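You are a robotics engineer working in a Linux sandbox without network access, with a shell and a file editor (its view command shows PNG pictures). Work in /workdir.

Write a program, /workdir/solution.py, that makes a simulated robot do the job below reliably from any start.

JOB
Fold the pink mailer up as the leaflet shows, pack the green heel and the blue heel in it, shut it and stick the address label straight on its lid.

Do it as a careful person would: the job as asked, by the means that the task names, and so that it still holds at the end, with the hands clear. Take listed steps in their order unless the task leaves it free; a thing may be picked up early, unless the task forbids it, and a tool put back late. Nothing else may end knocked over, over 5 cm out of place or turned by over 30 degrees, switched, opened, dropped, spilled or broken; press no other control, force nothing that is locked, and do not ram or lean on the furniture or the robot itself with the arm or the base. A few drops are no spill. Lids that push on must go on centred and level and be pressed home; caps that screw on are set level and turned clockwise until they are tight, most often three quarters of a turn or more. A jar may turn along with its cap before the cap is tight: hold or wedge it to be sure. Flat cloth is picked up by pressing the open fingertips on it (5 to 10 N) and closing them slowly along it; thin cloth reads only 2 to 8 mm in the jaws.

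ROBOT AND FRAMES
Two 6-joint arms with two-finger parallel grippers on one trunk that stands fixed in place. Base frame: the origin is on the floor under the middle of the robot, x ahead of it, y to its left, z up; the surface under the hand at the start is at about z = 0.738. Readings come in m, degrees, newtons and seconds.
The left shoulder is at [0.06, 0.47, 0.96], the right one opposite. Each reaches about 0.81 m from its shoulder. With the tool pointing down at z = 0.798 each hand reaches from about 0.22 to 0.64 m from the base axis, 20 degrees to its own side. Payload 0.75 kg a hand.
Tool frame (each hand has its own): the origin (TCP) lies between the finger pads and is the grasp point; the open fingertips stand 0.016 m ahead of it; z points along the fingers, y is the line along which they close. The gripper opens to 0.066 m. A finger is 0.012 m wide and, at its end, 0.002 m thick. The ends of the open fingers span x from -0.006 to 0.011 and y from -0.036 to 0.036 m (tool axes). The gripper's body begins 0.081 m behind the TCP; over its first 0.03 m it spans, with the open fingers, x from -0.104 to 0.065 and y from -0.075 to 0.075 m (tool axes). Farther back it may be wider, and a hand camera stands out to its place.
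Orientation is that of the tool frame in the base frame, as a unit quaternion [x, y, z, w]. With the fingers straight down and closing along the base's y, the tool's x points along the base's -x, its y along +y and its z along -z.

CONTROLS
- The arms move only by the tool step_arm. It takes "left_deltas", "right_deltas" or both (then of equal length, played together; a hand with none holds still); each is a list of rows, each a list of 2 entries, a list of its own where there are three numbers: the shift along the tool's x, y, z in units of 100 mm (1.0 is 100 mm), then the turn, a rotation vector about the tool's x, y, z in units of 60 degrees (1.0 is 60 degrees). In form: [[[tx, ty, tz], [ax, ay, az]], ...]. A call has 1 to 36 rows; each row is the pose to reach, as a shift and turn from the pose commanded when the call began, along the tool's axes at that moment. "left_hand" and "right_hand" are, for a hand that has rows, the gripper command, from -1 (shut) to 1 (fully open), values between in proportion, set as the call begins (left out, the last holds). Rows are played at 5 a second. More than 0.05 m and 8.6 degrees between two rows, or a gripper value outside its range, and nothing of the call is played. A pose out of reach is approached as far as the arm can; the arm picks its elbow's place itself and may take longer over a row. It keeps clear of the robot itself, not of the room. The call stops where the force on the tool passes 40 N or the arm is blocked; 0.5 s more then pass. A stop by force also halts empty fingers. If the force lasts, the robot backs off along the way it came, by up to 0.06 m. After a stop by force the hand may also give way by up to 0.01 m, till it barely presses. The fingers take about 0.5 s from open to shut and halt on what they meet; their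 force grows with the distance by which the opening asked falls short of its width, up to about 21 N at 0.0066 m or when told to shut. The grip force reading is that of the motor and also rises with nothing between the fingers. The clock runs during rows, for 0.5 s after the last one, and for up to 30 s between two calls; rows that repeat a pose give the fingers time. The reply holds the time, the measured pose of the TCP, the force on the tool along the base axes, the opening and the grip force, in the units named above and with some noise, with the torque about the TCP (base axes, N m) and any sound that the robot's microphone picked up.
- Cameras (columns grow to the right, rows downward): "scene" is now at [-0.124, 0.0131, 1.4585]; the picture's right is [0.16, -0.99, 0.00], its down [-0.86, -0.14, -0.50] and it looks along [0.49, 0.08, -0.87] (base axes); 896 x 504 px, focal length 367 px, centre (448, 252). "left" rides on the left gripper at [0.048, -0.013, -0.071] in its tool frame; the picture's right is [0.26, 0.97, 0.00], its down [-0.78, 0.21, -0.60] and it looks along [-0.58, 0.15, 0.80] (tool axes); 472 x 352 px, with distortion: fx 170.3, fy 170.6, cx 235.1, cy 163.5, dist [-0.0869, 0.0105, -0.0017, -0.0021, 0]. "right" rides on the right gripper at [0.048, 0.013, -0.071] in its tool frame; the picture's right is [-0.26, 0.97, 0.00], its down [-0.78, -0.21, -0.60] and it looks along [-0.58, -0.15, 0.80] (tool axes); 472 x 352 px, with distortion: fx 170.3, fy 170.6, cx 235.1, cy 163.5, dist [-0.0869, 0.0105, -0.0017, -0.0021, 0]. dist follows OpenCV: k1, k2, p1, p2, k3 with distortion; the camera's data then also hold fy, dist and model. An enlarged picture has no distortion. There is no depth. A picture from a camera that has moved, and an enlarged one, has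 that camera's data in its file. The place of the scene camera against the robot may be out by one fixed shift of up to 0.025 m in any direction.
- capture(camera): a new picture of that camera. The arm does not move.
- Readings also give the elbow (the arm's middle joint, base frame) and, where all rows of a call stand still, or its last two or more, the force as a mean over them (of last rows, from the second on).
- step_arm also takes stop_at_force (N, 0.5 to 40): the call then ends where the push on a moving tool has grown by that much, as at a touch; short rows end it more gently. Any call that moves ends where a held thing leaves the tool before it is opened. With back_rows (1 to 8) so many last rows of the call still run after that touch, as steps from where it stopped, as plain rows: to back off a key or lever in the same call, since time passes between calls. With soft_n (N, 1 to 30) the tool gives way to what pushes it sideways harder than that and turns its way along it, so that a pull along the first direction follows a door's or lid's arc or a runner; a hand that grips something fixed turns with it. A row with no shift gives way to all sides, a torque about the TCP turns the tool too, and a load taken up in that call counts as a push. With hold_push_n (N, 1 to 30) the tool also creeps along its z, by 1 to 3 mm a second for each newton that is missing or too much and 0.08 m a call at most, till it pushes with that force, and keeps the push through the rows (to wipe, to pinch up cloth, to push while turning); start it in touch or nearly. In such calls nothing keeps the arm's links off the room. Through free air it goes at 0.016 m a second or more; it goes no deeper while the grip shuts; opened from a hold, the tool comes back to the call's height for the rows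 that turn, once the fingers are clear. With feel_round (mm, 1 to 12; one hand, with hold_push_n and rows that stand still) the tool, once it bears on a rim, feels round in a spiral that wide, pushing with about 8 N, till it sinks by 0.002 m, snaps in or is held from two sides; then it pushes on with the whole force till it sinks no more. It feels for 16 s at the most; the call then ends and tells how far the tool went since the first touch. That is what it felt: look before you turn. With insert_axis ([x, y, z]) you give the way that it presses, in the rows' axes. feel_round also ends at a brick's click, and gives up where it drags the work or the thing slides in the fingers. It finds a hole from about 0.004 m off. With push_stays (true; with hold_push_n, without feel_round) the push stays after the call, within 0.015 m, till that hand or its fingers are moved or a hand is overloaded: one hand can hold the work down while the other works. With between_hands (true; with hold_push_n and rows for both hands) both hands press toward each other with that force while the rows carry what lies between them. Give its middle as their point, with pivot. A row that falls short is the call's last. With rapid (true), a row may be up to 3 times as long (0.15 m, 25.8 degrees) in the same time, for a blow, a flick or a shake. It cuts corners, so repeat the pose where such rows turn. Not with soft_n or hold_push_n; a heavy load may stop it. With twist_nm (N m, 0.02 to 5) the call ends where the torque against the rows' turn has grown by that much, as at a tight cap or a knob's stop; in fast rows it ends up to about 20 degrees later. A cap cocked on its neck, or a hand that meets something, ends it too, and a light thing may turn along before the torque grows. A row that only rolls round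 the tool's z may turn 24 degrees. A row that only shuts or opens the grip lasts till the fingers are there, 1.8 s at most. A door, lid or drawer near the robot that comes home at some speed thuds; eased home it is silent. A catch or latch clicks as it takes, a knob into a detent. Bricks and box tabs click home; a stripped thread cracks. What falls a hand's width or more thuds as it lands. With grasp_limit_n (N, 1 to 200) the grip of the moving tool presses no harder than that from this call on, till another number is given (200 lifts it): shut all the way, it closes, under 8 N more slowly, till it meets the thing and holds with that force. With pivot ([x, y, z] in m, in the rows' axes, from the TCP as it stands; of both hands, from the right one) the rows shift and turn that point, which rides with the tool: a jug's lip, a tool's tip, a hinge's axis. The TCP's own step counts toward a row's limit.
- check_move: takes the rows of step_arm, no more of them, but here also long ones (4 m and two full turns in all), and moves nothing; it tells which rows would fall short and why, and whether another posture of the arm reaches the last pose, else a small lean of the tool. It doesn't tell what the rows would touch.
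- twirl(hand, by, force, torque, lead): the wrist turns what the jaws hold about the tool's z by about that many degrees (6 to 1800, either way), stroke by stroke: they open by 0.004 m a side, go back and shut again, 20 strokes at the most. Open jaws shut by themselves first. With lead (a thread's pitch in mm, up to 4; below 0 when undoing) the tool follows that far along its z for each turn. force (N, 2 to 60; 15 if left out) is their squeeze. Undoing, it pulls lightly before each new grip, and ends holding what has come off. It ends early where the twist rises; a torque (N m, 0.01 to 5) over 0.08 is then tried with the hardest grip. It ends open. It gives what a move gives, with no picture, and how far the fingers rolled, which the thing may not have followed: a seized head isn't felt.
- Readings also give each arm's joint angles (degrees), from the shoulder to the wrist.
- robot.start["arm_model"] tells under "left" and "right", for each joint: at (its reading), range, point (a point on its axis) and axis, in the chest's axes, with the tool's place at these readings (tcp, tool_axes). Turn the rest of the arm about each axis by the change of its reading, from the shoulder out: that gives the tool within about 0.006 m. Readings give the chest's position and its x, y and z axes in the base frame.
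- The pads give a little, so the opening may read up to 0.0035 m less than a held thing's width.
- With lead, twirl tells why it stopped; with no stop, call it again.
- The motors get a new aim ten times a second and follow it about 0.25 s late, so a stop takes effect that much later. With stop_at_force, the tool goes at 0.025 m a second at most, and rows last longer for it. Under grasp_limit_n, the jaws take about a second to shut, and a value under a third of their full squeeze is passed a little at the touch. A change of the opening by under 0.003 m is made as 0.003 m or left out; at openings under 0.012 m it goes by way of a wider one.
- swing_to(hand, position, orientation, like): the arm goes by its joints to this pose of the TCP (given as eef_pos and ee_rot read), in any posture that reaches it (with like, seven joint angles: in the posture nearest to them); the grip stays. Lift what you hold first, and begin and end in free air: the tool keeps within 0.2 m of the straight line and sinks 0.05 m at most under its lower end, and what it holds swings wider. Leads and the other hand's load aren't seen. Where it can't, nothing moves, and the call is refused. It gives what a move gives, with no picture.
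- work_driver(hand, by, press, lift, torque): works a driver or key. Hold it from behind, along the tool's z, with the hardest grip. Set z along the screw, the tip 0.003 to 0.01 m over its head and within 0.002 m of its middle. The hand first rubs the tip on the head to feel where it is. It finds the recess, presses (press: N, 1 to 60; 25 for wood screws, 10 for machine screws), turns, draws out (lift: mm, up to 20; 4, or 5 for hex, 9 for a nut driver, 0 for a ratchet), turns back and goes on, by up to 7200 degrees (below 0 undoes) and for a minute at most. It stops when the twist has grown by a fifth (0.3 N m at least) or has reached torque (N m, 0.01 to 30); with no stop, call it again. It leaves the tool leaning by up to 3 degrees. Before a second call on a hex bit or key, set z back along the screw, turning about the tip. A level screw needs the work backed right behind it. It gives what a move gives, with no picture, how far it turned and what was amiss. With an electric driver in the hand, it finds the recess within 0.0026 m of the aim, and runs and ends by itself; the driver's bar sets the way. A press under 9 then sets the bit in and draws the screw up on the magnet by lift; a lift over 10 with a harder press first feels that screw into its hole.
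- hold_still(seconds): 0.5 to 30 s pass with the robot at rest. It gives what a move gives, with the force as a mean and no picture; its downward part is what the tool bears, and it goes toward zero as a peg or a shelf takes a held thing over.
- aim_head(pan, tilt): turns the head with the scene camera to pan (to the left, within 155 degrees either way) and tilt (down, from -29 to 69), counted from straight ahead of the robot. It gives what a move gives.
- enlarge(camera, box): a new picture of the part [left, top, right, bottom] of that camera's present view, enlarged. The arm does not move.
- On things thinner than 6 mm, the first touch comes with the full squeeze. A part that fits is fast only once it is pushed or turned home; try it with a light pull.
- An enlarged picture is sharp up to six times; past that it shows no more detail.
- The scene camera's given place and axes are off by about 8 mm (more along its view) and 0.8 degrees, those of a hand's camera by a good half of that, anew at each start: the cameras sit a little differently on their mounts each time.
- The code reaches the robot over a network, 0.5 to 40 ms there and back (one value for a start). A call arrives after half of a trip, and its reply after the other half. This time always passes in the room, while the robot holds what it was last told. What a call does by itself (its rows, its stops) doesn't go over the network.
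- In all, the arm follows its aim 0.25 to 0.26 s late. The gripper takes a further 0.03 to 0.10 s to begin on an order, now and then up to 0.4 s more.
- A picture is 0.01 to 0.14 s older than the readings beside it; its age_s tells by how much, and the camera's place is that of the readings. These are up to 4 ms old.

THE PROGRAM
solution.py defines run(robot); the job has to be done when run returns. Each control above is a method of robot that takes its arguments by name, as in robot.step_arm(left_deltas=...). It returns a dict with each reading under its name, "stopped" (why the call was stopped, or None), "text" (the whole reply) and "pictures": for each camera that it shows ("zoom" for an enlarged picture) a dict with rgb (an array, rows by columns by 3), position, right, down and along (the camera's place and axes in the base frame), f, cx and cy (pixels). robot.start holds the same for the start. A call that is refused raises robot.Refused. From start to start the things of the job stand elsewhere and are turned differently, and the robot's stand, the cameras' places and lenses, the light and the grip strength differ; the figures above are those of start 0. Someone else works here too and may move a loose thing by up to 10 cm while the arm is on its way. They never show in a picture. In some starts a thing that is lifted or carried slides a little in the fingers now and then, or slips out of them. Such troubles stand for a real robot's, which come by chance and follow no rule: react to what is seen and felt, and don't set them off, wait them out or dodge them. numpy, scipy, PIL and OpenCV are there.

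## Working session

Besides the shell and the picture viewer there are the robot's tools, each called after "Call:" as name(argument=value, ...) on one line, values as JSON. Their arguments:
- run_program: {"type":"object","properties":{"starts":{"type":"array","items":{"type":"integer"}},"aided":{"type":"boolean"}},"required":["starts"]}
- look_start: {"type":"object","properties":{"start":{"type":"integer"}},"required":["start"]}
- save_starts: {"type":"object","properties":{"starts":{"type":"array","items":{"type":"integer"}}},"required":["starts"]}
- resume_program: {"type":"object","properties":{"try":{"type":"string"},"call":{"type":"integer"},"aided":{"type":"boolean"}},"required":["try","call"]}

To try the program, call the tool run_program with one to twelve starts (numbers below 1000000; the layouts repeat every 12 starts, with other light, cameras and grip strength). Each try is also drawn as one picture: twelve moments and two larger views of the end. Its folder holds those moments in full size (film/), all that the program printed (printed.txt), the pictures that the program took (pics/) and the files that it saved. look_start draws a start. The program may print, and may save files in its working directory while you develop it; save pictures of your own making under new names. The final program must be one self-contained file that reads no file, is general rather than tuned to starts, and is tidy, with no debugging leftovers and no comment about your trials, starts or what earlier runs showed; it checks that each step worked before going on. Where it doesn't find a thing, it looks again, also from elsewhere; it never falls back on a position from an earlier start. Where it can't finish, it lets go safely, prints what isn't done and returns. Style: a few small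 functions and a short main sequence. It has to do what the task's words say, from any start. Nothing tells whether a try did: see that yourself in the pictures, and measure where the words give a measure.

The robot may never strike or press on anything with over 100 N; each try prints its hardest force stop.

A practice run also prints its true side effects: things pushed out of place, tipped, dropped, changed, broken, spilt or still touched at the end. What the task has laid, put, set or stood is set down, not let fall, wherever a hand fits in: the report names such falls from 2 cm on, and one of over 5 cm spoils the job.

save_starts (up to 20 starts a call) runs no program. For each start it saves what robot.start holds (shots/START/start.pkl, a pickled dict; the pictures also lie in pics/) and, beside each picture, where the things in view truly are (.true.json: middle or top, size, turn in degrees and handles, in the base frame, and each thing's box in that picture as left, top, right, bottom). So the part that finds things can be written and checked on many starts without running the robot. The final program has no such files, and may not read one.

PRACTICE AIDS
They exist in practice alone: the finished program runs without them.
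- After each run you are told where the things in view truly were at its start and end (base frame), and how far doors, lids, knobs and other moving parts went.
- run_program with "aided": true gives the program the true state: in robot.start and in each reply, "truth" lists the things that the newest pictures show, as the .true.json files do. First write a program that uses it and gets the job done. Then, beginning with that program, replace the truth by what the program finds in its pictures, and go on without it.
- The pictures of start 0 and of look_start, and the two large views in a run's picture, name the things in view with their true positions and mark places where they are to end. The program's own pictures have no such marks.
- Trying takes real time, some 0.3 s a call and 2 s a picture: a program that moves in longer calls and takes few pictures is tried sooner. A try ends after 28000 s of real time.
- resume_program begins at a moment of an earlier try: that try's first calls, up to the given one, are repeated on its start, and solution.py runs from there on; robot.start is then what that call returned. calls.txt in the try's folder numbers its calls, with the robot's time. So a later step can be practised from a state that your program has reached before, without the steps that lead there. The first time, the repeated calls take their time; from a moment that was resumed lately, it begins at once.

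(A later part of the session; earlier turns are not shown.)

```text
truly, parts that move: pink mailer right inner wall turns from 90 (shut) to 0 (open) degrees: 0 at the start, -0.3 to 111.4 on the way, 89.4 at the end; pink mailer right wall top turns from 90 (shut) to 0 (open) degrees: 0 at the start, -0.4 to 99.2 on the way, 91 at the end; pink mailer right back ear turns from 90 (shut) to 0 (open) degrees: 0 at the start, -40.9 to 160.9 on the way, 89.5 at the end; pink mailer right outer wall turns from 90 (shut) to 0 (open) degrees: -0 at the start, -2.1 to 90.4 on the way, 89.6 at the end; pink mailer right lid wing turns from 90 (shut) to 0 (open) degrees: 0 at the start, 0 to 95.6 on the way, 87.8 at the end; pink mailer right front ear turns from 90 (shut) to 0 (open) degrees: -0 at the start, -42.9 to 172 on the way, 89.5 at the end; pink mailer back wall turns from 90 (shut) to 0 (open) degrees: -0 at the start, -0 to 152.3 on the way, 91 at the end; pink mailer lid turns from 90 (shut) to 0 (open) degrees: -0 at the start, -6.6 to 91.5 on the way, 91.5 at the end

start 111: the program ran to its end; ended at 1195 s after 674 calls; force stops 0; side effects: none; picture: runs/133_start111/film.png
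truly, at the start (base frame, m): pink mailer middle [0.337, 0.037, 0.745], turned -104.0 degrees; green heel middle [0.36, 0.385, 0.753], turned -7.0 degrees; pink mailer inside top [0.341, 0.036, 0.747], turned -104.0 degrees; blue heel middle [0.531, 0.244, 0.753], turned 15.0 degrees; address label middle [0.428, -0.192, 0.819], turned -121.0 degrees; pink mailer left inner wall middle [0.383, 0.218, 0.745], turned to 0.0 degrees (shut 90.0, open 0.0); pink mailer left wall top middle [0.375, 0.185, 0.745], turned to 0.0 degrees (shut 90.0, open 0.0); pink mailer left outer wall middle [0.367, 0.153, 0.745], turned to -0.0 degrees (shut 90.0, open 0.0); pink mailer left back ear middle [0.445, 0.122, 0.745], turned to 0.0 degrees (shut 90.0, open 0.0); pink mailer right outer wall middle [0.308, -0.078, 0.745], turned to -0.0 degrees (shut 90.0, open 0.0); pink mailer left front ear middle [0.284, 0.163, 0.745], turned to -0.0 degrees (shut 90.0, open 0.0); pink mailer right front ear middle [0.23, -0.048, 0.745], turned to -0.0 degrees (shut 90.0, open 0.0); pink mailer right wall top middle [0.3, -0.111, 0.745], turned to 0.0 degrees (shut 90.0, open 0.0); pink mailer front wall middle [0.256, 0.058, 0.745], turned to 0.0 degrees (shut 90.0, open 0.0); pink mailer right inner wall middle [0.292, -0.143, 0.745], turned to 0.0 degrees (shut 90.0, open 0.0); pink mailer right back ear middle [0.391, -0.089, 0.745], turned to 0.0 degrees (shut 90.0, open 0.0)
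truly, at the end (base frame, m): pink mailer middle [0.414, 0.083, 0.745], turned -90.0 degrees; green heel middle [0.41, 0.054, 0.756], turned -179.0 degrees; pink mailer inside top [0.418, 0.083, 0.747], turned -90.0 degrees; blue heel middle [0.409, 0.111, 0.756], turned 2.0 degrees; address label middle [0.414, 0.071, 0.806], turned -89.0 degrees; pink mailer left wall top middle [0.413, 0.168, 0.806], turned to 88.1 degrees (shut 90.0, open 0.0); pink mailer right wall top middle [0.414, -0.002, 0.806], turned to 87.8 degrees (shut 90.0, open 0.0); pink mailer right front ear middle [0.384, -0.002, 0.775], turned to 89.5 degrees (shut 90.0, open 0.0); pink mailer left outer wall middle [0.413, 0.172, 0.776], turned to 89.5 degrees (shut 90.0, open 0.0); pink mailer left lid wing middle [0.415, 0.16, 0.782], turned to 89.0 degrees (shut 90.0, open 0.0); pink mailer left inner wall middle [0.413, 0.164, 0.777], turned to 91.3 degrees (shut 90.0, open 0.0); pink mailer left front ear middle [0.383, 0.168, 0.775], turned to 89.5 degrees (shut 90.0, open 0.0); pink mailer right outer wall middle [0.414, -0.006, 0.776], turned to 89.6 degrees (shut 90.0, open 0.0); pink mailer left back ear middle [0.443, 0.168, 0.774], turned to 89.5 degrees (shut 90.0, open 0.0); pink mailer right lid wing middle [0.415, 0.005, 0.782], turned to 88.6 degrees (shut 90.0, open 0.0); pink mailer right inner wall middle [0.414, 0.001, 0.777], turned to 91.9 degrees (shut 90.0, open 0.0)
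truly, parts that move: pink mailer left inner wall turns from 90 (shut) to 0 (open) degrees: 0 at the start, 0 to 109 on the way, 91.3 at the end; pink mailer left wall top turns from 90 (shut) to 0 (open) degrees: 0 at the start, -0.4 to 99.7 on the way, 88.1 at the end; pink mailer left outer wall turns from 90 (shut) to 0 (open) degrees: -0 at the start, -2.8 to 90.5 on the way, 89.5 at the end; pink mailer left back ear turns from 90 (shut) to 0 (open) degrees: 0 at the start, -36.6 to 159.3 on the way, 89.5 at the end; pink mailer right outer wall turns from 90 (shut) to 0 (open) degrees: -0 at the start, -0.6 to 90.4 on the way, 89.6 at the end; pink mailer left front ear turns from 90 (shut) to 0 (open) degrees: -0 at the start, -46 to 172 on the way, 89.5 at the end; pink mailer right front ear turns from 90 (shut) to 0 (open) degrees: -0 at the start, -46 to 172 on the way, 89.5 at the end; pink mailer right wall top turns from 90 (shut) to 0 (open) degrees: 0 at the start, -0.4 to 99.1 on the way, 87.8 at the end

start 112: the program ran to its end; ended at 1145 s after 638 calls; force stops 0; side effects: none; picture: runs/133_start112/film.png
truly, at the start (base frame, m): pink mailer middle [0.317, 0.14, 0.74], turned -85.0 degrees; green heel middle [0.278, 0.424, 0.748], turned -126.0 degrees; pink mailer inside top [0.321, 0.14, 0.741], turned -85.0 degrees; blue heel middle [0.441, 0.366, 0.748], turned -170.0 degrees; address label middle [0.427, -0.138, 0.814], turned -90.0 degrees; pink mailer right outer wall middle [0.328, 0.022, 0.74], turned to -0.0 degrees (shut 90.0, open 0.0); pink mailer right front ear middle [0.244, 0.025, 0.74], turned to -0.0 degrees (shut 90.0, open 0.0); pink mailer right wall top middle [0.331, -0.012,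 0.74], turned to 0.0 degrees (shut 90.0, open 0.0); pink mailer right inner wall middle [0.334, -0.045, 0.74], turned to 0.0 degrees (shut 90.0, open 0.0); pink mailer right back ear middle [0.41, 0.039, 0.74], turned to 0.0 degrees (shut 90.0, open 0.0); pink mailer front wall middle [0.234, 0.133, 0.74], turned to 0.0 degrees (shut 90.0, open 0.0); pink mailer back wall middle [0.402, 0.147, 0.74], turned to -0.0 degrees (shut 90.0, open 0.0); pink mailer left inner wall middle [0.301, 0.326, 0.74], turned to 0.0 degrees (shut 90.0, open 0.0); pink mailer left wall top middle [0.304, 0.292, 0.74], turned to 0.0 degrees (shut 90.0, open 0.0); label feeder middle [0.475, -0.138, 0.776], turned -90.0 degrees; pink mailer right lid wing middle [0.493, 0.056, 0.74], turned to 0.0 degrees (shut 90.0, open 0.0)
truly, at the end (base frame, m): pink mailer middle [0.414, 0.074, 0.74], turned -90.0 degrees; green heel middle [0.409, 0.046, 0.751], turned -179.0 degrees; pink mailer inside top [0.418, 0.074, 0.741], turned -90.0 degrees; blue heel middle [0.406, 0.105, 0.751], turned -1.0 degrees; address label middle [0.414, 0.061, 0.8], turned -91.0 degrees; pink mailer left wall top middle [0.414, 0.16, 0.801], turned to 88.8 degrees (shut 90.0, open 0.0); pink mailer right wall top middle [0.414, -0.011, 0.801], turned to 88.9 degrees (shut 90.0, open 0.0); pink mailer right front ear middle [0.384, -0.011, 0.769], turned to 89.5 degrees (shut 90.0, open 0.0); pink mailer left outer wall middle [0.414, 0.163, 0.771], turned to 89.5 degrees (shut 90.0, open 0.0); pink mailer left lid wing middle [0.415, 0.152, 0.776], turned to 89.0 degrees (shut 90.0, open 0.0); pink mailer left inner wall middle [0.414, 0.156, 0.771], turned to 90.5 degrees (shut 90.0, open 0.0); pink mailer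 left front ear middle [0.384, 0.16, 0.769], turned to 89.5 degrees (shut 90.0, open 0.0); pink mailer left back ear middle [0.444, 0.16, 0.769], turned to 89.5 degrees (shut 90.0, open 0.0); label feeder middle [0.475, -0.138, 0.776], turned -89.0 degrees; pink mailer right outer wall middle [0.414, -0.014, 0.771], turned to 89.6 degrees (shut 90.0, open 0.0); pink mailer right lid wing middle [0.415, -0.003, 0.776], turned to 87.8 degrees (shut 90.0, open 0.0)
truly, parts that move: pink mailer right outer wall turns from 90 (shut) to 0 (open) degrees: -0 at the start, -0.5 to 90.5 on the way, 89.6 at the end; pink mailer right front ear turns from 90 (shut) to 0 (open) degrees: -0 at the start, -41 to 172 on the way, 89.5 at the end; pink mailer right wall top turns from 90 (shut) to 0 (open) degrees: 0 at the start, -0.3 to 98.3 on the way, 88.9 at the end; pink mailer right inner wall turns from 90 (shut) to 0 (open) degrees: 0 at the start, 0 to 111.1 on the way, 91.5 at the end; pink mailer right back ear turns from 90 (shut) to 0 (open) degrees: 0 at the start, -44.5 to 157.2 on the way, 89.5 at the end; pink mailer front wall turns from 90 (shut) to 0 (open) degrees: 0 at the start, -0.1 to 152.7 on the way, 89.4 at the end; pink mailer back wall turns from 90 (shut) to 0 (open) degrees: -0 at the start, -0 to 153.5 on the way, 91 at the end; pink mailer left inner wall turns from 90 (shut) to 0 (open) degrees: 0 at the start, 0 to 108.1 on the way, 90.5 at the end

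start 113: the program ran to its end; ended at 1217 s after 680 calls; force stops 0; side effects: none; picture: runs/133_start113/film.png
truly, at the start (base frame, m): pink mailer middle [0.318, 0.194, 0.74], turned -78.0 degrees; green heel middle [0.323, 0.469, 0.748], turned -149.0 degrees; pink mailer inside top [0.322, 0.195, 0.741], turned -78.0 degrees; blue heel middle [0.469, 0.424, 0.748], turned -29.0 degrees; address label middle [0.445, -0.222, 0.814], turned -82.0 degrees; pink mailer right inner wall middle [0.356, 0.012, 0.74], turned to 0.0 degrees (shut 90.0, open 0.0); pink mailer right wall top middle [0.349, 0.044, 0.74], turned to 0.0 degrees (shut 90.0, open 0.0); pink mailer right outer wall middle [0.343, 0.077, 0.74], turned to -0.0 degrees (shut 90.0, open 0.0); pink mailer right front ear middle [0.259, 0.07, 0.74], turned to -0.0 degrees (shut 90.0, open 0.0); pink mailer right back ear middle [0.422, 0.104, 0.74], turned to 0.0 degrees (shut 90.0, open 0.0); pink mailer right lid wing middle [0.503, 0.131, 0.74], turned to 0.0 degrees (shut 90.0, open 0.0); pink mailer left inner wall middle [0.28, 0.376, 0.74], turned to 0.0 degrees (shut 90.0, open 0.0); pink mailer left wall top middle [0.287, 0.343, 0.74], turned to 0.0 degrees (shut 90.0, open 0.0); pink mailer front wall middle [0.236, 0.176, 0.74], turned to 0.0 degrees (shut 90.0, open 0.0); pink mailer back wall middle [0.401, 0.211, 0.74], turned to -0.0 degrees (shut 90.0, open 0.0); pink mailer left back ear middle [0.377, 0.317, 0.74], turned to 0.0 degrees (shut 90.0, open 0.0)
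truly, at the end (base frame, m): pink mailer middle [0.413, 0.08, 0.74], turned -90.0 degrees; green heel middle [0.404, 0.053, 0.751], turned -179.0 degrees; pink mailer inside top [0.417, 0.08, 0.741], turned -90.0 degrees; blue heel middle [0.4, 0.112, 0.751], turned -1.0 degrees; address label middle [0.414, 0.066, 0.8], turned -91.0 degrees; pink mailer left wall top middle [0.414, 0.165, 0.801], turned to 88.9 degrees (shut 90.0, open 0.0); pink mailer right wall top middle [0.413, -0.005, 0.801], turned to 87.9 degrees (shut 90.0, open 0.0); pink mailer right front ear middle [0.382, -0.005, 0.769], turned to 89.5 degrees (shut 90.0, open 0.0); pink mailer left outer wall middle [0.414, 0.169, 0.771], turned to 89.5 degrees (shut 90.0, open 0.0); pink mailer left lid wing middle [0.415, 0.158, 0.776], turned to 89.0 degrees (shut 90.0, open 0.0); pink mailer left front ear middle [0.383, 0.166, 0.769], turned to 89.5 degrees (shut 90.0, open 0.0); pink mailer left inner wall middle [0.414, 0.162, 0.771], turned to 90.4 degrees (shut 90.0, open 0.0); pink mailer right outer wall middle [0.413, -0.008, 0.771], turned to 89.5 degrees (shut 90.0, open 0.0); pink mailer left back ear middle [0.444, 0.165, 0.768], turned to 89.5 degrees (shut 90.0, open 0.0); pink mailer right lid wing middle [0.414, 0.003, 0.776], turned to 89.0 degrees (shut 90.0, open 0.0); pink mailer right inner wall middle [0.413, -0.001, 0.771], turned to 91.5 degrees (shut 90.0, open 0.0)
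truly, parts that move: pink mailer right inner wall turns from 90 (shut) to 0 (open) degrees: 0 at the start, -0.6 to 110.5 on the way, 91.5 at the end; pink mailer right wall top turns from 90 (shut) to 0 (open) degrees: 0 at the start, -0.1 to 98.4 on the way, 87.9 at the end; pink mailer right outer wall turns from 90 (shut) to 0 (open) degrees: -0 at the start, -31.6 to 90.5 on the way, 89.5 at the end; pink mailer right front ear turns from 90 (shut) to 0 (open) degrees: -0 at the start, -30.3 to 172 on the way, 89.5 at the end; pink mailer right back ear turns from 90 (shut) to 0 (open) degrees: 0 at the start, -33.4 to 161.4 on the way, 89.5 at the end; pink mailer right lid wing turns from 90 (shut) to 0 (open) degrees: 0 at the start, 0 to 95 on the way, 89 at the end; pink mailer left inner wall turns from 90 (shut) to 0 (open) degrees: 0 at the start, 0 to 108.9 on the way, 90.4 at the end; pink mailer left wall top turns from 90 (shut) to 0 (open) degrees: 0 at the start, -0.4 to 99.4 on the way, 88.9 at the end

start 114: the program ran to its end; ended at 1167 s after 658 calls; force stops 0; side effects: none; picture: runs/133_start114/film.png
truly, at the start (base frame, m): pink mailer middle [0.338, 0.098, 0.74], turned -59.0 degrees; green heel middle [0.276, 0.383, 0.748], turned 11.0 degrees; pink mailer inside top [0.342, 0.1, 0.741], turned -59.0 degrees; blue heel middle [0.436, 0.388, 0.748], turned 112.0 degrees; address label middle [0.458, -0.162, 0.814], turned -107.0 degrees; pink mailer front wall middle [0.266, 0.055, 0.74], turned to 0.0 degrees (shut 90.0, open 0.0); pink mailer right front ear middle [0.323, -0.038, 0.74], turned to -0.0 degrees (shut 90.0, open 0.0); pink mailer right outer wall middle [0.4, -0.004, 0.74],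 turned to -0.0 degrees (shut 90.0, open 0.0); pink mailer right wall top middle [0.417, -0.033, 0.74], turned to 0.0 degrees (shut 90.0, open 0.0); pink mailer left front ear middle [0.211, 0.148, 0.74], turned to -0.0 degrees (shut 90.0, open 0.0); pink mailer right inner wall middle [0.434, -0.061, 0.74], turned to 0.0 degrees (shut 90.0, open 0.0); pink mailer back wall middle [0.411, 0.142, 0.74], turned to -0.0 degrees (shut 90.0, open 0.0); pink mailer right back ear middle [0.465, 0.048, 0.74], turned to 0.0 degrees (shut 90.0, open 0.0); pink mailer left outer wall middle [0.277, 0.2, 0.74], turned to -0.0 degrees (shut 90.0, open 0.0); pink mailer left lid wing middle [0.43, 0.27, 0.74], turned to 0.0 degrees (shut 90.0, open 0.0); pink mailer left wall top middle [0.259, 0.229, 0.74], turned to 0.0 degrees (shut 90.0, open 0.0)
truly, at the end (base frame, m): pink mailer middle [0.392, 0.081, 0.74], turned -92.0 degrees; green heel middle [0.382, 0.053, 0.751], turned -1.0 degrees; pink mailer inside top [0.396, 0.081, 0.741], turned -92.0 degrees; blue heel middle [0.386, 0.112, 0.751], turned -1.0 degrees; address label middle [0.392, 0.066, 0.801], turned -92.0 degrees; pink mailer left wall top middle [0.394, 0.166, 0.801], turned to 88.7 degrees (shut 90.0, open 0.0); pink mailer right wall top middle [0.39, -0.004, 0.801], turned to 89.1 degrees (shut 90.0, open 0.0); pink mailer right front ear middle [0.359, -0.003, 0.769], turned to 89.5 degrees (shut 90.0, open 0.0); pink mailer left outer wall middle [0.394, 0.17, 0.771], turned to 89.5 degrees (shut 90.0, open 0.0); pink mailer left lid wing middle [0.395, 0.159, 0.776], turned to 89.0 degrees (shut 90.0, open 0.0); pink mailer left front ear middle [0.364, 0.167, 0.769], turned to 89.5 degrees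 (shut 90.0, open 0.0); pink mailer left inner wall middle [0.394, 0.163, 0.771], turned to 90.6 degrees (shut 90.0, open 0.0); pink mailer right outer wall middle [0.39, -0.007, 0.771], turned to 89.6 degrees (shut 90.0, open 0.0); pink mailer left back ear middle [0.424, 0.166, 0.769], turned to 89.5 degrees (shut 90.0, open 0.0); pink mailer right lid wing middle [0.391, 0.004, 0.776], turned to 88.7 degrees (shut 90.0, open 0.0); pink mailer right inner wall middle [0.39, 0.0, 0.771], turned to 90.4 degrees (shut 90.0, open 0.0)
truly, parts that move: pink mailer front wall turns from 90 (shut) to 0 (open) degrees: 0 at the start, 0 to 150.9 on the way, 89.4 at the end; pink mailer right front ear turns from 90 (shut) to 0 (open) degrees: -0 at the start, -34.8 to 172 on the way, 89.5 at the end; pink mailer right outer wall turns from 90 (shut) to 0 (open) degrees: -0 at the start, -1.5 to 90.5 on the way, 89.6 at the end; pink mailer right wall top turns from 90 (shut) to 0 (open) degrees: 0 at the start, -0.4 to 97.7 on the way, 89.1 at the end; pink mailer left front ear turns from 90 (shut) to 0 (open) degrees: -0 at the start, -34.8 to 172 on the way, 89.5 at the end; pink mailer right inner wall turns from 90 (shut) to 0 (open) degrees: 0 at the start, 0 to 110.8 on the way, 90.4 at the end; pink mailer back wall turns from 90 (shut) to 0 (open) degrees: -0 at the start, -0 to 152.3 on the way, 91 at the end; pink mailer right back ear turns from 90 (shut) to 0 (open) degrees: 0 at the start, -40.9 to 157.8 on the way, 89.5 at the end

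start 115: the program ran to its end; ended at 1148 s after 647 calls; force stops 0; side effects: none; picture: runs/133_start115/film.png
truly, at the start (base frame, m): pink mailer middle [0.235, 0.121, 0.735], turned -78.0 degrees; green heel middle [0.437, 0.334, 0.743], turned 168.0 degrees; pink mailer inside top [0.239, 0.121, 0.737], turned -78.0 degrees; blue heel middle [0.333, 0.338, 0.743], turned -107.0 degrees; address label middle [0.353, -0.206, 0.809], turned -87.0 degrees; pink mailer right outer wall middle [0.261, 0.004, 0.735], turned to -0.0 degrees (shut 90.0, open 0.0); pink mailer right wall top middle [0.268, -0.029, 0.735], turned to 0.0 degrees (shut 90.0, open 0.0); pink mailer right back ear middle [0.34, 0.032, 0.735], turned to 0.0 degrees (shut 90.0, open 0.0); pink mailer right inner wall middle [0.275, -0.061, 0.735], turned to 0.0 degrees (shut 90.0, open 0.0); pink mailer right front ear middle [0.177, -0.003, 0.735], turned to -0.0 degrees (shut 90.0, open 0.0); pink mailer back wall middle [0.318, 0.139, 0.735], turned to -0.0 degrees (shut 90.0, open 0.0); pink mailer right lid wing middle [0.42, 0.059, 0.735], turned to 0.0 degrees (shut 90.0, open 0.0); pink mailer front wall middle [0.153, 0.103, 0.735], turned to -0.0 degrees (shut 90.0, open 0.0); pink mailer lid middle [0.399, 0.156, 0.735], turned to -0.0 degrees (shut 90.0, open 0.0); label feeder middle [0.401, -0.203, 0.771], turned -87.0 degrees; pink mailer left lid wing middle [0.378, 0.253, 0.735], turned to 0.0 degrees (shut 90.0, open 0.0)
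truly, at the end (base frame, m): pink mailer middle [0.393, 0.093, 0.735], turned -89.0 degrees; green heel middle [0.385, 0.066, 0.746], turned 2.0 degrees; pink mailer inside top [0.397, 0.093, 0.737], turned -89.0 degrees; blue heel middle [0.386, 0.126, 0.746], turned -179.0 degrees; address label middle [0.395, 0.078, 0.796], turned -89.0 degrees; pink mailer left wall top middle [0.392, 0.178, 0.796], turned to 91.8 degrees (shut 90.0, open 0.0); label feeder middle [0.397, -0.205, 0.771], turned -86.0 degrees; pink mailer right wall top middle [0.394, 0.008, 0.796], turned to 90.6 degrees (shut 90.0, open 0.0); pink mailer right front ear middle [0.364, 0.008, 0.765], turned to 89.5 degrees (shut 90.0, open 0.0); pink mailer left outer wall middle [0.392, 0.182, 0.766], turned to 89.6 degrees (shut 90.0, open 0.0); pink mailer left lid wing middle [0.393, 0.171, 0.772], turned to 89.0 degrees (shut 90.0, open 0.0); pink mailer left inner wall middle [0.392, 0.174, 0.766], turned to 87.5 degrees (shut 90.0, open 0.0); pink mailer left front ear middle [0.361, 0.178, 0.765], turned to 89.5 degrees (shut 90.0, open 0.0); pink mailer right outer wall middle [0.395, 0.005, 0.766], turned to 89.5 degrees (shut 90.0, open 0.0); pink mailer left back ear middle [0.422, 0.179, 0.764], turned to 89.5 degrees (shut 90.0, open 0.0); pink mailer right lid wing middle [0.395, 0.016, 0.772], turned to 89.0 degrees (shut 90.0, open 0.0)
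truly, parts that move: pink mailer right outer wall turns from 90 (shut) to 0 (open) degrees: -0 at the start, -32.1 to 90.5 on the way, 89.5 at the end; pink mailer right wall top turns from 90 (shut) to 0 (open) degrees: 0 at the start, -0.1 to 99.2 on the way, 90.6 at the end; pink mailer right back ear turns from 90 (shut) to 0 (open) degrees: 0 at the start, -36.9 to 162 on the way, 89.5 at the end; pink mailer right inner wall turns from 90 (shut) to 0 (open) degrees: 0 at the start, -0.3 to 111.1 on the way, 88.8 at the end; pink mailer right front ear turns from 90 (shut) to 0 (open) degrees: -0 at the start, -30.9 to 172 on the way, 89.5 at the end; pink mailer back wall turns from 90 (shut) to 0 (open) degrees: -0 at the start, -0 to 151.1 on the way, 91 at the end; pink mailer right lid wing turns from 90 (shut) to 0 (open) degrees: 0 at the start, -0.2 to 95.1 on the way, 89 at the end; pink mailer front wall turns from 90 (shut) to 0 (open) degrees: -0 at the start, -0 to 149.7 on the way, 89.4 at the end

start 116: the program ran to its end; ended at 1087 s after 612 calls; force stops 0; side effects: none; picture: runs/133_start116/film.png
truly, at the start (base frame, m): pink mailer middle [0.306, 0.218, 0.738], turned -85.0 degrees; green heel middle [0.34, 0.498, 0.746], turned -90.0 degrees; pink mailer inside top [0.31, 0.218, 0.739], turned -85.0 degrees; blue heel middle [0.249, 0.503, 0.746], turned -23.0 degrees; address label middle [0.41, -0.137, 0.812], turned -108.0 degrees; pink mailer right inner wall middle [0.323, 0.033, 0.738], turned to 0.0 degrees (shut 90.0, open 0.0); pink mailer right wall top middle [0.32, 0.066, 0.738], turned to 0.0 degrees (shut 90.0, open 0.0); pink mailer right outer wall middle [0.317, 0.1, 0.738], turned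 to -0.0 degrees (shut 90.0, open 0.0); pink mailer right front ear middle [0.233, 0.102, 0.738], turned to -0.0 degrees (shut 90.0, open 0.0); pink mailer right back ear middle [0.399, 0.118, 0.738], turned to 0.0 degrees (shut 90.0, open 0.0); label feeder middle [0.455, -0.152, 0.774], turned -108.0 degrees; pink mailer front wall middle [0.222, 0.21, 0.738], turned to 0.0 degrees (shut 90.0, open 0.0); pink mailer right lid wing middle [0.482, 0.135, 0.738], turned to 0.0 degrees (shut 90.0, open 0.0); pink mailer back wall middle [0.39, 0.226, 0.738], turned to -0.0 degrees (shut 90.0, open 0.0); pink mailer left inner wall middle [0.288, 0.403, 0.738], turned to 0.0 degrees (shut 90.0, open 0.0); pink mailer left wall top middle [0.291, 0.37, 0.738], turned to 0.0 degrees (shut 90.0, open 0.0)
truly, at the end (base frame, m): pink mailer middle [0.413, 0.084, 0.738], turned -91.0 degrees; green heel middle [0.41, 0.057, 0.749], turned 180.0 degrees; pink mailer inside top [0.417, 0.084, 0.739], turned -91.0 degrees; blue heel middle [0.411, 0.115, 0.749], turned 179.0 degrees; address label middle [0.415, 0.07, 0.799], turned -91.0 degrees; pink mailer left wall top middle [0.415, 0.169, 0.799], turned to 89.0 degrees (shut 90.0, open 0.0); pink mailer right wall top middle [0.412, -0.001, 0.799], turned to 88.7 degrees (shut 90.0, open 0.0); label feeder middle [0.454, -0.153, 0.774], turned -107.0 degrees; pink mailer right front ear middle [0.381, -0.001, 0.767], turned to 89.5 degrees (shut 90.0, open 0.0); pink mailer left outer wall middle [0.415, 0.172, 0.768], turned to 89.5 degrees (shut 90.0, open 0.0); pink mailer left lid wing middle [0.416, 0.161, 0.774], turned to 89.0 degrees (shut 90.0, open 0.0); pink mailer left front ear middle [0.384, 0.169, 0.767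], turned to 89.5 degrees (shut 90.0, open 0.0); pink mailer left inner wall middle [0.415, 0.165, 0.769], turned to 90.4 degrees (shut 90.0, open 0.0); pink mailer right outer wall middle [0.412, -0.005, 0.768], turned to 89.6 degrees (shut 90.0, open 0.0); pink mailer left back ear middle [0.445, 0.168, 0.766], turned to 89.5 degrees (shut 90.0, open 0.0); pink mailer right lid wing middle [0.413, 0.006, 0.774], turned to 88.8 degrees (shut 90.0, open 0.0)
truly, parts that move: pink mailer right inner wall turns from 90 (shut) to 0 (open) degrees: 0 at the start, 0 to 110.5 on the way, 90.8 at the end; pink mailer right wall top turns from 90 (shut) to 0 (open) degrees: 0 at the start, -0.3 to 98 on the way, 88.7 at the end; pink mailer right outer wall turns from 90 (shut) to 0 (open) degrees: -0 at the start, -3.8 to 90.5 on the way, 89.6 at the end; pink mailer right front ear turns from 90 (shut) to 0 (open) degrees: -0 at the start, -36 to 172 on the way, 89.5 at the end; pink mailer right back ear turns from 90 (shut) to 0 (open) degrees: 0 at the start, -41.6 to 157.8 on the way, 89.5 at the end; pink mailer front wall turns from 90 (shut) to 0 (open) degrees: 0 at the start, 0 to 151.4 on the way, 89.4 at the end; pink mailer right lid wing turns from 90 (shut) to 0 (open) degrees: 0 at the start, -0.3 to 95.2 on the way, 88.8 at the end; pink mailer back wall turns from 90 (shut) to 0 (open) degrees: -0 at the start, -0 to 152.6 on the way, 91 at the end

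start 117: the program ran to its end; ended at 1126 s after 622 calls; force stops 1, the hardest at 40 N; side effects: none; picture: runs/133_start117/film.png
truly, at the start (base frame, m): pink mailer middle [0.273, 0.095, 0.748], turned -54.0 degrees; green heel middle [0.329, 0.494, 0.756], turned 84.0 degrees; pink mailer inside top [0.276, 0.098, 0.749], turned -54.0 degrees; blue heel middle [0.386, 0.374, 0.756], turned 122.0 degrees; address label middle [0.488, -0.182, 0.822], turned -100.0 degrees; pink mailer right outer wall middle [0.343, -0.001, 0.748], turned to -0.0 degrees (shut 90.0, open 0.0); pink mailer right wall top middle [0.363, -0.028, 0.748], turned to 0.0 degrees (shut 90.0, open 0.0); pink mailer right inner wall middle [0.382, -0.055, 0.748], turned to 0.0 degrees (shut 90.0, open 0.0); pink mailer right back ear middle [0.404, 0.056, 0.748], turned to 0.0 degrees (shut 90.0, open 0.0); pink mailer right front ear middle [0.27, -0.041, 0.748], turned to -0.0 degrees (shut 90.0, open 0.0); pink mailer back wall middle [0.342, 0.145, 0.748], turned to -0.0 degrees (shut 90.0, open 0.0); pink mailer front wall middle [0.205, 0.046, 0.748], turned to 0.0 degrees (shut 90.0, open 0.0); pink mailer right lid wing middle [0.467, 0.114, 0.748], turned to 0.0 degrees (shut 90.0, open 0.0); pink mailer lid middle [0.409, 0.194, 0.748], turned to -0.0 degrees (shut 90.0, open 0.0); pink mailer left lid wing middle [0.35, 0.274, 0.748], turned to 0.0 degrees (shut 90.0, open 0.0); label feeder middle [0.535, -0.191, 0.784], turned -100.0 degrees
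truly, at the end (base frame, m): pink mailer middle [0.394, 0.078, 0.748], turned -90.0 degrees; green heel middle [0.389, 0.05, 0.759], turned 0.0 degrees; pink mailer inside top [0.398, 0.078, 0.749], turned -90.0 degrees; blue heel middle [0.389, 0.109, 0.759], turned 0.0 degrees; address label middle [0.398, 0.063, 0.809], turned -90.0 degrees; pink mailer left wall top middle [0.394, 0.163, 0.809], turned to 87.9 degrees (shut 90.0, open 0.0); pink mailer right wall top middle [0.394, -0.007, 0.809], turned to 87.9 degrees (shut 90.0, open 0.0); pink mailer left outer wall middle [0.394, 0.167, 0.779], turned to 89.5 degrees (shut 90.0, open 0.0); pink mailer left lid wing middle [0.395, 0.156, 0.784], turned to 89.0 degrees (shut 90.0, open 0.0); pink mailer left inner wall middle [0.394, 0.16, 0.779], turned to 91.4 degrees (shut 90.0, open 0.0); pink mailer left front ear middle [0.363, 0.163, 0.777], turned to 89.5 degrees (shut 90.0, open 0.0); pink mailer right outer wall middle [0.394, -0.01, 0.779], turned to 89.6 degrees (shut 90.0, open 0.0); pink mailer left back ear middle [0.424, 0.163, 0.776], turned to 89.5 degrees (shut 90.0, open 0.0); pink mailer right lid wing middle [0.395, 0.0, 0.784], turned to 88.3 degrees (shut 90.0, open 0.0); pink mailer right inner wall middle [0.394, -0.004, 0.779], turned to 92.1 degrees (shut 90.0, open 0.0); pink mailer right back ear middle [0.424, -0.007, 0.776], turned to 89.5 degrees (shut 90.0, open 0.0)
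truly, parts that move: pink mailer right outer wall turns from 90 (shut) to 0 (open) degrees: -0 at the start, -0.6 to 90.4 on the way, 89.6 at the end; pink mailer right wall top turns from 90 (shut) to 0 (open) degrees: 0 at the start, -0.4 to 99.2 on the way, 87.9 at the end; pink mailer right inner wall turns from 90 (shut) to 0 (open) degrees: 0 at the start, 0 to 111 on the way, 92.1 at the end; pink mailer right back ear turns from 90 (shut) to 0 (open) degrees: 0 at the start, -40.9 to 159.2 on the way, 89.5 at the end; pink mailer right front ear turns from 90 (shut) to 0 (open) degrees: -0 at the start, -37.4 to 172 on the way, 89.5 at the end; pink mailer back wall turns from 90 (shut) to 0 (open) degrees: -0 at the start, -0 to 152.2 on the way, 91 at the end; pink mailer front wall turns from 90 (shut) to 0 (open) degrees: 0 at the start, 0 to 151.7 on the way, 89.4 at the end; pink mailer right lid wing turns from 90 (shut) to 0 (open) degrees: 0 at the start, 0 to 95.5 on the way, 88.3 at the end
Trouble: stopped in row 7 (left hand): the force on the tool passed its limit at 40 N (the readings are from after the stop); the commanded pose is now the measured one

start 118: the program ran to its end; ended at 1127 s after 626 calls; force stops 0; side effects: none; picture: runs/133_start118/film.png
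truly, at the start (base frame, m): pink mailer middle [0.302, 0.197, 0.744], turned -91.0 degrees; green heel middle [0.371, 0.496, 0.752], turned 30.0 degrees; pink mailer inside top [0.306, 0.197, 0.746], turned -91.0 degrees; blue heel middle [0.416, 0.331, 0.754], turned 69.0 degrees; address label middle [0.493, -0.153, 0.818], turned -60.0 degrees; pink mailer right inner wall middle [0.298, 0.011, 0.744], turned to 0.0 degrees (shut 90.0, open 0.0); pink mailer right wall top middle [0.299, 0.044, 0.744], turned to 0.0 degrees (shut 90.0, open 0.0); pink mailer right outer wall middle [0.299, 0.078, 0.744], turned to -0.0 degrees (shut 90.0, open 0.0); pink mailer right front ear middle [0.216, 0.09, 0.744], turned to -0.0 degrees (shut 90.0, open 0.0); pink mailer right back ear middle [0.383, 0.087, 0.744], turned to 0.0 degrees (shut 90.0, open 0.0); pink mailer left inner wall middle [0.305, 0.383, 0.744], turned to 0.0 degrees (shut 90.0, open 0.0); pink mailer left wall top middle [0.305, 0.35, 0.744], turned to -0.0 degrees (shut 90.0, open 0.0); pink mailer left back ear middle [0.387, 0.304, 0.744], turned to -0.0 degrees (shut 90.0, open 0.0); pink mailer left outer wall middle [0.304, 0.316, 0.744], turned to -0.0 degrees (shut 90.0, open 0.0); pink mailer left lid wing middle [0.471, 0.293, 0.744], turned to 0.0 degrees (shut 90.0, open 0.0); pink mailer right lid wing middle [0.467, 0.095, 0.744], turned to 0.0 degrees (shut 90.0, open 0.0)
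truly, at the end (base frame, m): pink mailer middle [0.418, 0.071, 0.744], turned -92.0 degrees; green heel middle [0.415, 0.043, 0.755], turned -180.0 degrees; pink mailer inside top [0.422, 0.071, 0.746], turned -92.0 degrees; blue heel middle [0.414, 0.103, 0.755], turned -2.0 degrees; address label middle [0.416, 0.057, 0.805], turned -93.0 degrees; pink mailer right wall top middle [0.415, -0.014, 0.805], turned to 89.3 degrees (shut 90.0, open 0.0); pink mailer left wall top middle [0.42, 0.157, 0.805], turned to 87.8 degrees (shut 90.0, open 0.0); pink mailer right front ear middle [0.385, -0.013, 0.773], turned to 89.5 degrees (shut 90.0, open 0.0); pink mailer right outer wall middle [0.415, -0.017, 0.775], turned to 89.6 degrees (shut 90.0, open 0.0); pink mailer left outer wall middle [0.42, 0.16, 0.775], turned to 89.5 degrees (shut 90.0, open 0.0); pink mailer right lid wing middle [0.417, -0.007, 0.78], turned to 87.8 degrees (shut 90.0, open 0.0); pink mailer right inner wall middle [0.416, -0.011, 0.775], turned to 91.2 degrees (shut 90.0, open 0.0); pink mailer left lid wing middle [0.421, 0.149, 0.78], turned to 89.0 degrees (shut 90.0, open 0.0); pink mailer left front ear middle [0.39, 0.157, 0.773], turned to 89.5 degrees (shut 90.0, open 0.0); pink mailer left inner wall middle [0.42, 0.153, 0.775], turned to 91.5 degrees (shut 90.0, open 0.0); pink mailer left back ear middle [0.45, 0.156, 0.773], turned to 89.5 degrees (shut 90.0, open 0.0)
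truly, parts that move: pink mailer right inner wall turns from 90 (shut) to 0 (open) degrees: 0 at the start, 0 to 110.9 on the way, 91.2 at the end; pink mailer right wall top turns from 90 (shut) to 0 (open) degrees: 0 at the start, -0.4 to 99.1 on the way, 89.3 at the end; pink mailer right outer wall turns from 90 (shut) to 0 (open) degrees: -0 at the start, -0.6 to 90.4 on the way, 89.6 at the end; pink mailer right front ear turns from 90 (shut) to 0 (open) degrees: -0 at the start, -40.2 to 172 on the way, 89.5 at the end; pink mailer right back ear turns from 90 (shut) to 0 (open) degrees: 0 at the start, -39 to 160 on the way, 89.5 at the end; pink mailer left inner wall turns from 90 (shut) to 0 (open) degrees: 0 at the start, 0 to 108.5 on the way, 91.5 at the end; pink mailer left wall top turns from 90 (shut) to 0 (open) degrees: -0 at the start, -0.4 to 99.8 on the way, 87.8 at the end; pink mailer left back ear turns from 90 (shut) to 0 (open) degrees: -0 at the start, -39 to 159.4 on the way, 89.5 at the end

start 119: the program ran to its end; ended at 1107 s after 618 calls; force stops 0; side effects: none; picture: runs/133_start119/film.png
truly, at the start (base frame, m): pink mailer middle [0.337, 0.186, 0.733], turned -118.0 degrees; green heel middle [0.36, 0.471, 0.741], turned 0.0 degrees; pink mailer inside top [0.34, 0.184, 0.735], turned -118.0 degrees; blue heel middle [0.436, 0.503, 0.741], turned 100.0 degrees; address label middle [0.438, -0.143, 0.807], turned -79.0 degrees; pink mailer right wall top middle [0.264, 0.052, 0.733], turned to 0.0 degrees (shut 90.0, open 0.0); pink mailer right inner wall middle [0.249, 0.022, 0.733], turned to 0.0 degrees (shut 90.0, open 0.0); pink mailer right outer wall middle [0.28, 0.081, 0.733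], turned to -0.0 degrees (shut 90.0, open 0.0); pink mailer right back ear middle [0.358, 0.051, 0.733], turned to 0.0 degrees (shut 90.0, open 0.0); pink mailer right front ear middle [0.212, 0.13, 0.733], turned to -0.0 degrees (shut 90.0, open 0.0); pink mailer right lid wing middle [0.437, 0.019, 0.733], turned to 0.0 degrees (shut 90.0, open 0.0); pink mailer back wall middle [0.411, 0.146, 0.733], turned to -0.0 degrees (shut 90.0, open 0.0); pink mailer left front ear middle [0.315, 0.321, 0.733], turned to -0.0 degrees (shut 90.0, open 0.0); pink mailer left inner wall middle [0.425, 0.35, 0.733], turned to 0.0 degrees (shut 90.0, open 0.0); pink mailer left wall top middle [0.409, 0.321, 0.733], turned to 0.0 degrees (shut 90.0, open 0.0); pink mailer front wall middle [0.262, 0.226, 0.733], turned to 0.0 degrees (shut 90.0, open 0.0)
truly, at the end (base frame, m): pink mailer middle [0.395, 0.083, 0.733], turned -91.0 degrees; green heel middle [0.389, 0.056, 0.744], turned -179.0 degrees; pink mailer inside top [0.399, 0.083, 0.735], turned -91.0 degrees; blue heel middle [0.387, 0.114, 0.744], turned -2.0 degrees; address label middle [0.396, 0.07, 0.794], turned -90.0 degrees; pink mailer left wall top middle [0.397, 0.169, 0.794], turned to 88.6 degrees (shut 90.0, open 0.0); pink mailer right wall top middle [0.394, -0.002, 0.794], turned to 88.4 degrees (shut 90.0, open 0.0); pink mailer right front ear middle [0.364, -0.001, 0.763], turned to 89.5 degrees (shut 90.0, open 0.0); pink mailer left outer wall middle [0.397, 0.172, 0.764], turned to 89.5 degrees (shut 90.0, open 0.0); pink mailer left lid wing middle [0.398, 0.161, 0.77], turned to 89.0 degrees (shut 90.0, open 0.0); pink mailer left inner wall middle [0.397, 0.165, 0.764], turned to 90.8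 degrees (shut 90.0, open 0.0); pink mailer left front ear middle [0.366, 0.169, 0.763], turned to 89.5 degrees (shut 90.0, open 0.0); pink mailer right outer wall middle [0.394, -0.005, 0.764], turned to 89.6 degrees (shut 90.0, open 0.0); pink mailer left back ear middle [0.426, 0.168, 0.762], turned to 89.5 degrees (shut 90.0, open 0.0); pink mailer right lid wing middle [0.395, 0.005, 0.77], turned to 87.9 degrees (shut 90.0, open 0.0); pink mailer right inner wall middle [0.394, 0.001, 0.764], turned to 91.9 degrees (shut 90.0, open 0.0)
truly, parts that move: pink mailer right wall top turns from 90 (shut) to 0 (open) degrees: 0 at the start, -0.4 to 98.8 on the way, 88.4 at the end; pink mailer right inner wall turns from 90 (shut) to 0 (open) degrees: 0 at the start, 0 to 110.2 on the way, 91.9 at the end; pink mailer right outer wall turns from 90 (shut) to 0 (open) degrees: -0 at the start, -1.5 to 90.5 on the way, 89.6 at the end; pink mailer right back ear turns from 90 (shut) to 0 (open) degrees: 0 at the start, -46.6 to 158.9 on the way, 89.5 at the end; pink mailer right front ear turns from 90 (shut) to 0 (open) degrees: -0 at the start, -40.9 to 172 on the way, 89.5 at the end; pink mailer right lid wing turns from 90 (shut) to 0 (open) degrees: 0 at the start, 0 to 95.9 on the way, 87.9 at the end; pink mailer back wall turns from 90 (shut) to 0 (open) degrees: -0 at the start, -0 to 154 on the way, 91 at the end; pink mailer left front ear turns from 90 (shut) to 0 (open) degrees: -0 at the start, -40.9 to 172 on the way, 89.5 at the end
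```

```bash
cd /workdir; ls runs/133_start117/film runs/133_start117/pics | tail -40; for d in runs/133_*; do echo $d $(wc -c < $d/printed.txt); done; grep -n "swing_to" runs/133_start117/calls.txt | tail -5; grep -n "enlarge" runs/133_start117/calls.txt | sed -n 18,45p | tr '\n' ' '; cmp solution.py dev/final_133.py.txt && echo same; cat dev/mont.py
```

```text
514_zoom.json
514_zoom.png
515_zoom.json
515_zoom.png
518_zoom.json
518_zoom.png
535_zoom.json
535_zoom.png
536_zoom.json
536_zoom.png
537_zoom.json
537_zoom.png
538_zoom.json
538_zoom.png
541_zoom.json
541_zoom.png
558_zoom.json
558_zoom.png
559_zoom.json
559_zoom.png
587_zoom.json
587_zoom.png
588_zoom.json
588_zoom.png
611_zoom.json
611_zoom.png
612_zoom.json
612_zoom.png
614_zoom.json
614_zoom.png
617_zoom.json
617_zoom.png
627_zoom.json
627_zoom.png
632_zoom.json
632_zoom.png
678_zoom.json
678_zoom.png
679_zoom.json
679_zoom.png
runs/133_start108 0
runs/133_start109 0
runs/133_start110 0
runs/133_start111 0
runs/133_start112 0
runs/133_start113 0
runs/133_start114 0
runs/133_start115 0
runs/133_start116 0
runs/133_start117 169
runs/133_start118 0
runs/133_start119 0
2:2 4.2 s swing_to
101:101 163.0 s swing_to
139:139 220.2 s swing_to
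416:416 743.0 s swing_to
422:422 754.0 s swing_to
40:40 67.2 s enlarge 42:42 73.7 s enlarge 44:44 76.2 s enlarge 47:47 85.8 s enlarge 48:48 86.4 s enlarge 49:49 86.5 s enlarge 50:50 86.6 s enlarge 51:51 86.6 s enlarge 52:52 86.7 s enlarge 53:53 86.8 s enlarge 56:56 95.5 s enlarge 69:69 118.0 s enlarge 70:70 118.3 s enlarge 71:71 118.3 s enlarge 87:87 142.6 s enlarge 99:99 161.2 s enlarge 119:119 191.3 s enlarge 137:137 218.4 s enlarge 161:161 268.2 s enlarge 183:183 313.2 s enlarge 199:199 346.7 s enlarge 214:214 370.6 s enlarge 241:241 416.3 s enlarge 264:264 452.6 s enlarge 288:288 507.3 s enlarge 312:312 553.7 s enlarge 339:339 600.1 s enlarge 363:363 643.4 s enlarge same
import sys, cv2, numpy as np
# usage: mont.py out cols width files...
out, cols, w = sys.argv[1], int(sys.argv[2]), int(sys.argv[3])
ims=[]
import os
gam=float(os.environ.get('GAM',1))
for f in sys.argv[4:]:
    im=cv2.imread(f); im=cv2.resize(im,(w,int(im.shape[0]*w/im.shape[1])),interpolation=cv2.INTER_AREA if im.shape[1]>w else cv2.INTER_CUBIC)
    if gam!=1: im=(255*(im/255.)**gam).astype(np.uint8)
    cv2.putText(im,os.path.basename(f)[:-4],(3,14),0,0.5,(0,0,0),3); cv2.putText(im,os.path.basename(f)[:-4],(3,14),0,0.5,(0,255,255),1); ims.append(im)
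rows=[]
for i in range(0,len(ims),cols):
    r=ims[i:i+cols]; h=max(x.shape[0] for x in r)
    r=[np.pad(x,((0,h-x.shape[0]),(0,0),(0,0))) for x in r]+[np.zeros((h,w,3),np.uint8)]*(cols-len(r))
    rows.append(np.hstack(r))
cv2.imwrite(out,np.vstack(rows))
```

View /workdir/runs/133_start117/film.png

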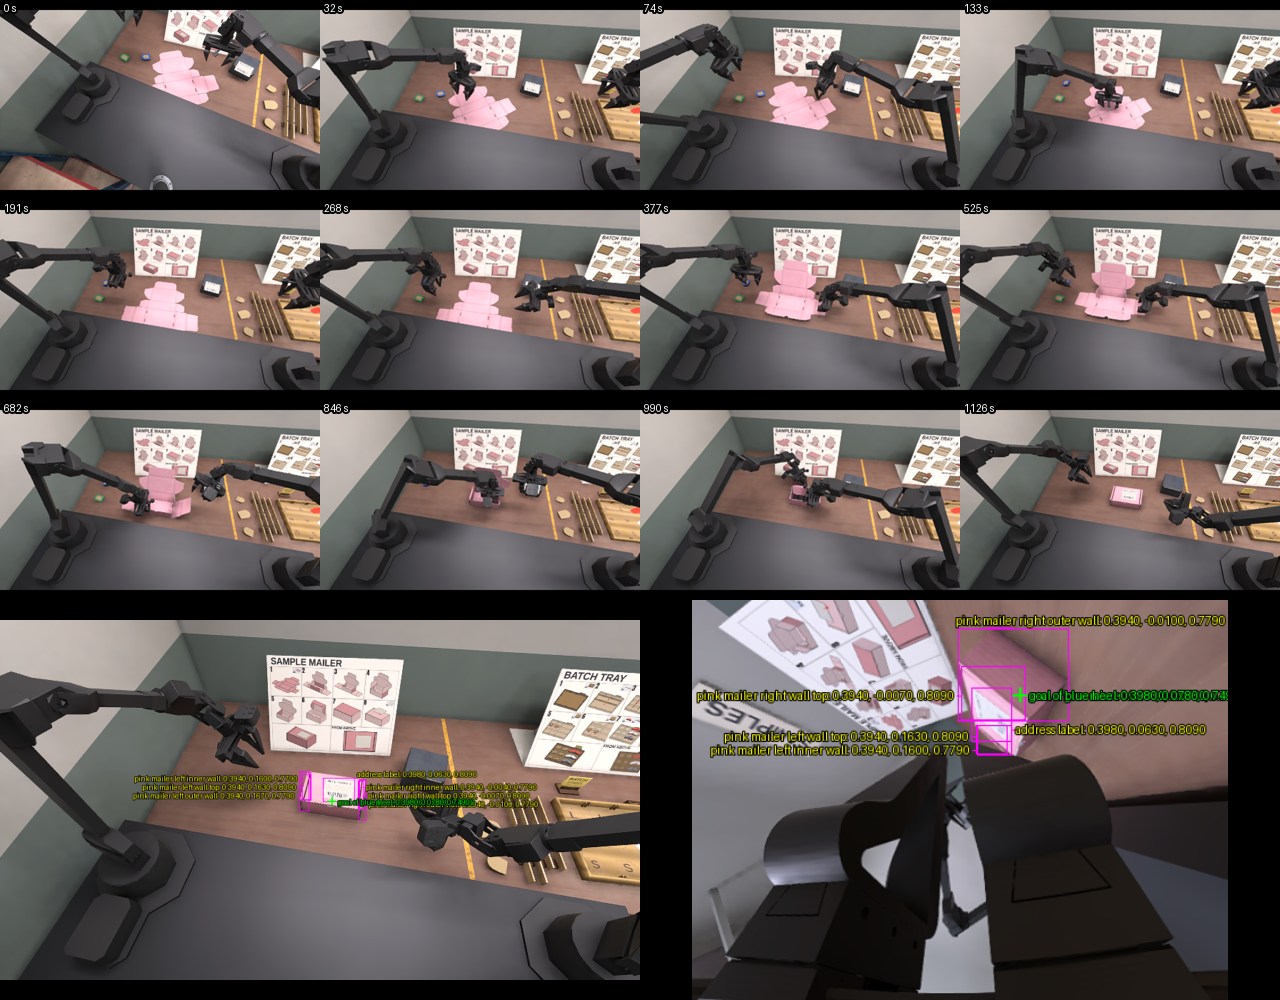

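```bash
cd /workdir; mkdir -p /tmp/ends; for d in runs/133_*; do cp $(ls $d/pics/*_zoom.png | sort -V | tail -1) /tmp/ends/${d#runs/133_}.png; done; python3 dev/mont.py dev/ends_133.png 4 380 /tmp/ends/*.png; sed -n 86,103p runs/133_start117/calls.txt | tr '\n' ';'
```

```text
86 142.6 s step_arm;87 142.6 s enlarge;88 143.6 s step_arm;89 148.4 s step_arm;90 149.7 s step_arm;91 150.9 s step_arm;92 151.8 s step_arm;93 152.8 s step_arm;94 153.7 s step_arm;95 154.6 s step_arm;96 156.4 s step_arm;97 158.2 s step_arm;98 161.1 s step_arm;99 161.2 s enlarge;100 162.2 s step_arm;101 163.0 s swing_to;102 164.1 s step_arm;103 165.7 s step_arm;
```

View /workdir/dev/ends_133.png

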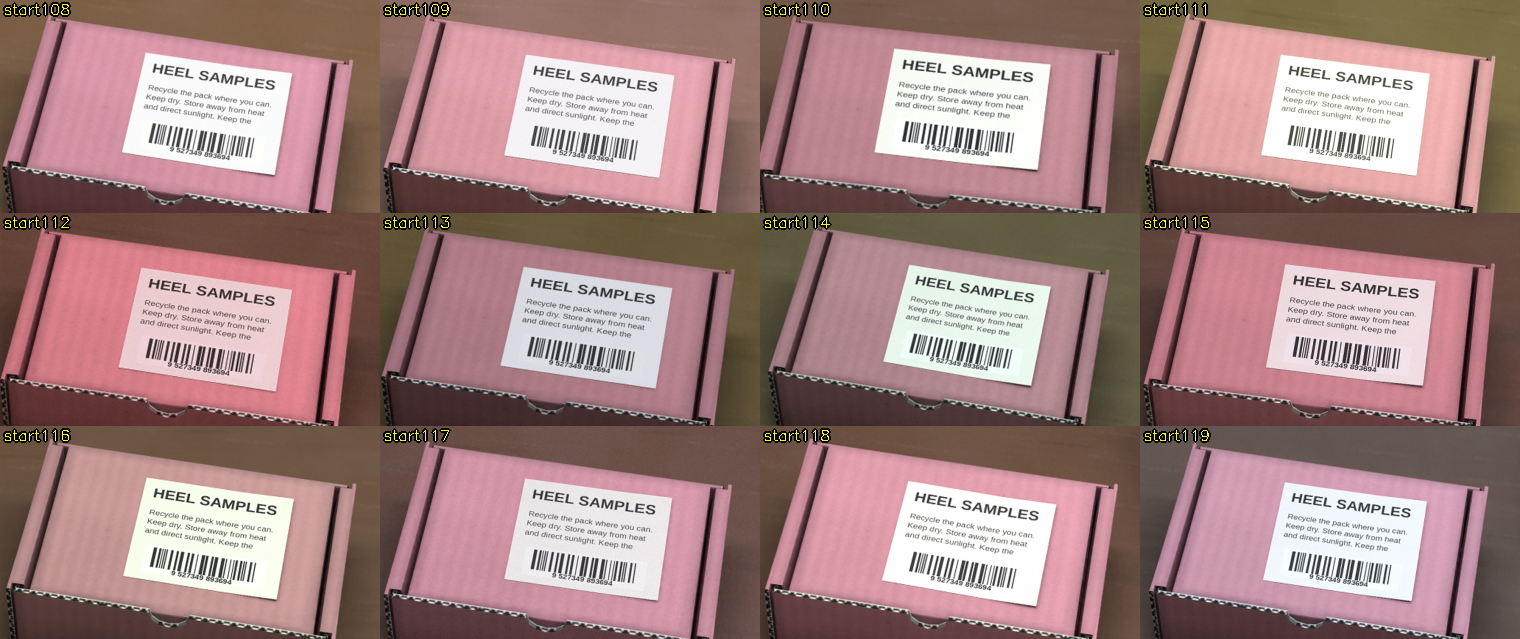

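```bash
cd /workdir; sed -n 1,22p solution.py; grep -nE "open\(|pickle|truth|print\(|time\.|imwrite|start [0-9]|[Rr]un [0-9]|trial|TODO|debug" solution.py; python3 -m pyflakes solution.py 2>&1 | head
```

```text
"""Folds the pink mailer, packs the two heels in it, shuts it and sticks the address label on its lid.

The flat blank first serves as a target to calibrate both arms and the scene camera. After that, a model of the
mailer's panels is fitted to a picture after each step, which tells where it lies and whether the step worked.
Poses are 4 x 4 matrices in metres; places on the mailer are in millimetres, and its creases in degrees.
"""
from functools import partial
from itertools import product

import cv2
import numpy as np
from scipy.ndimage import map_coordinates
from scipy.optimize import least_squares
from scipy.spatial.transform import Rotation

inv, norm, rad, deg = np.linalg.inv, np.linalg.norm, np.radians, np.degrees


class Failed(Exception):
    """A step could not be done."""


1609:        print(f'Trouble: {trouble}')
1699:            print('Not done: ' + ', '.join(what for what, _ in JOB[k:]))
python3.13: No module named pyflakes
```

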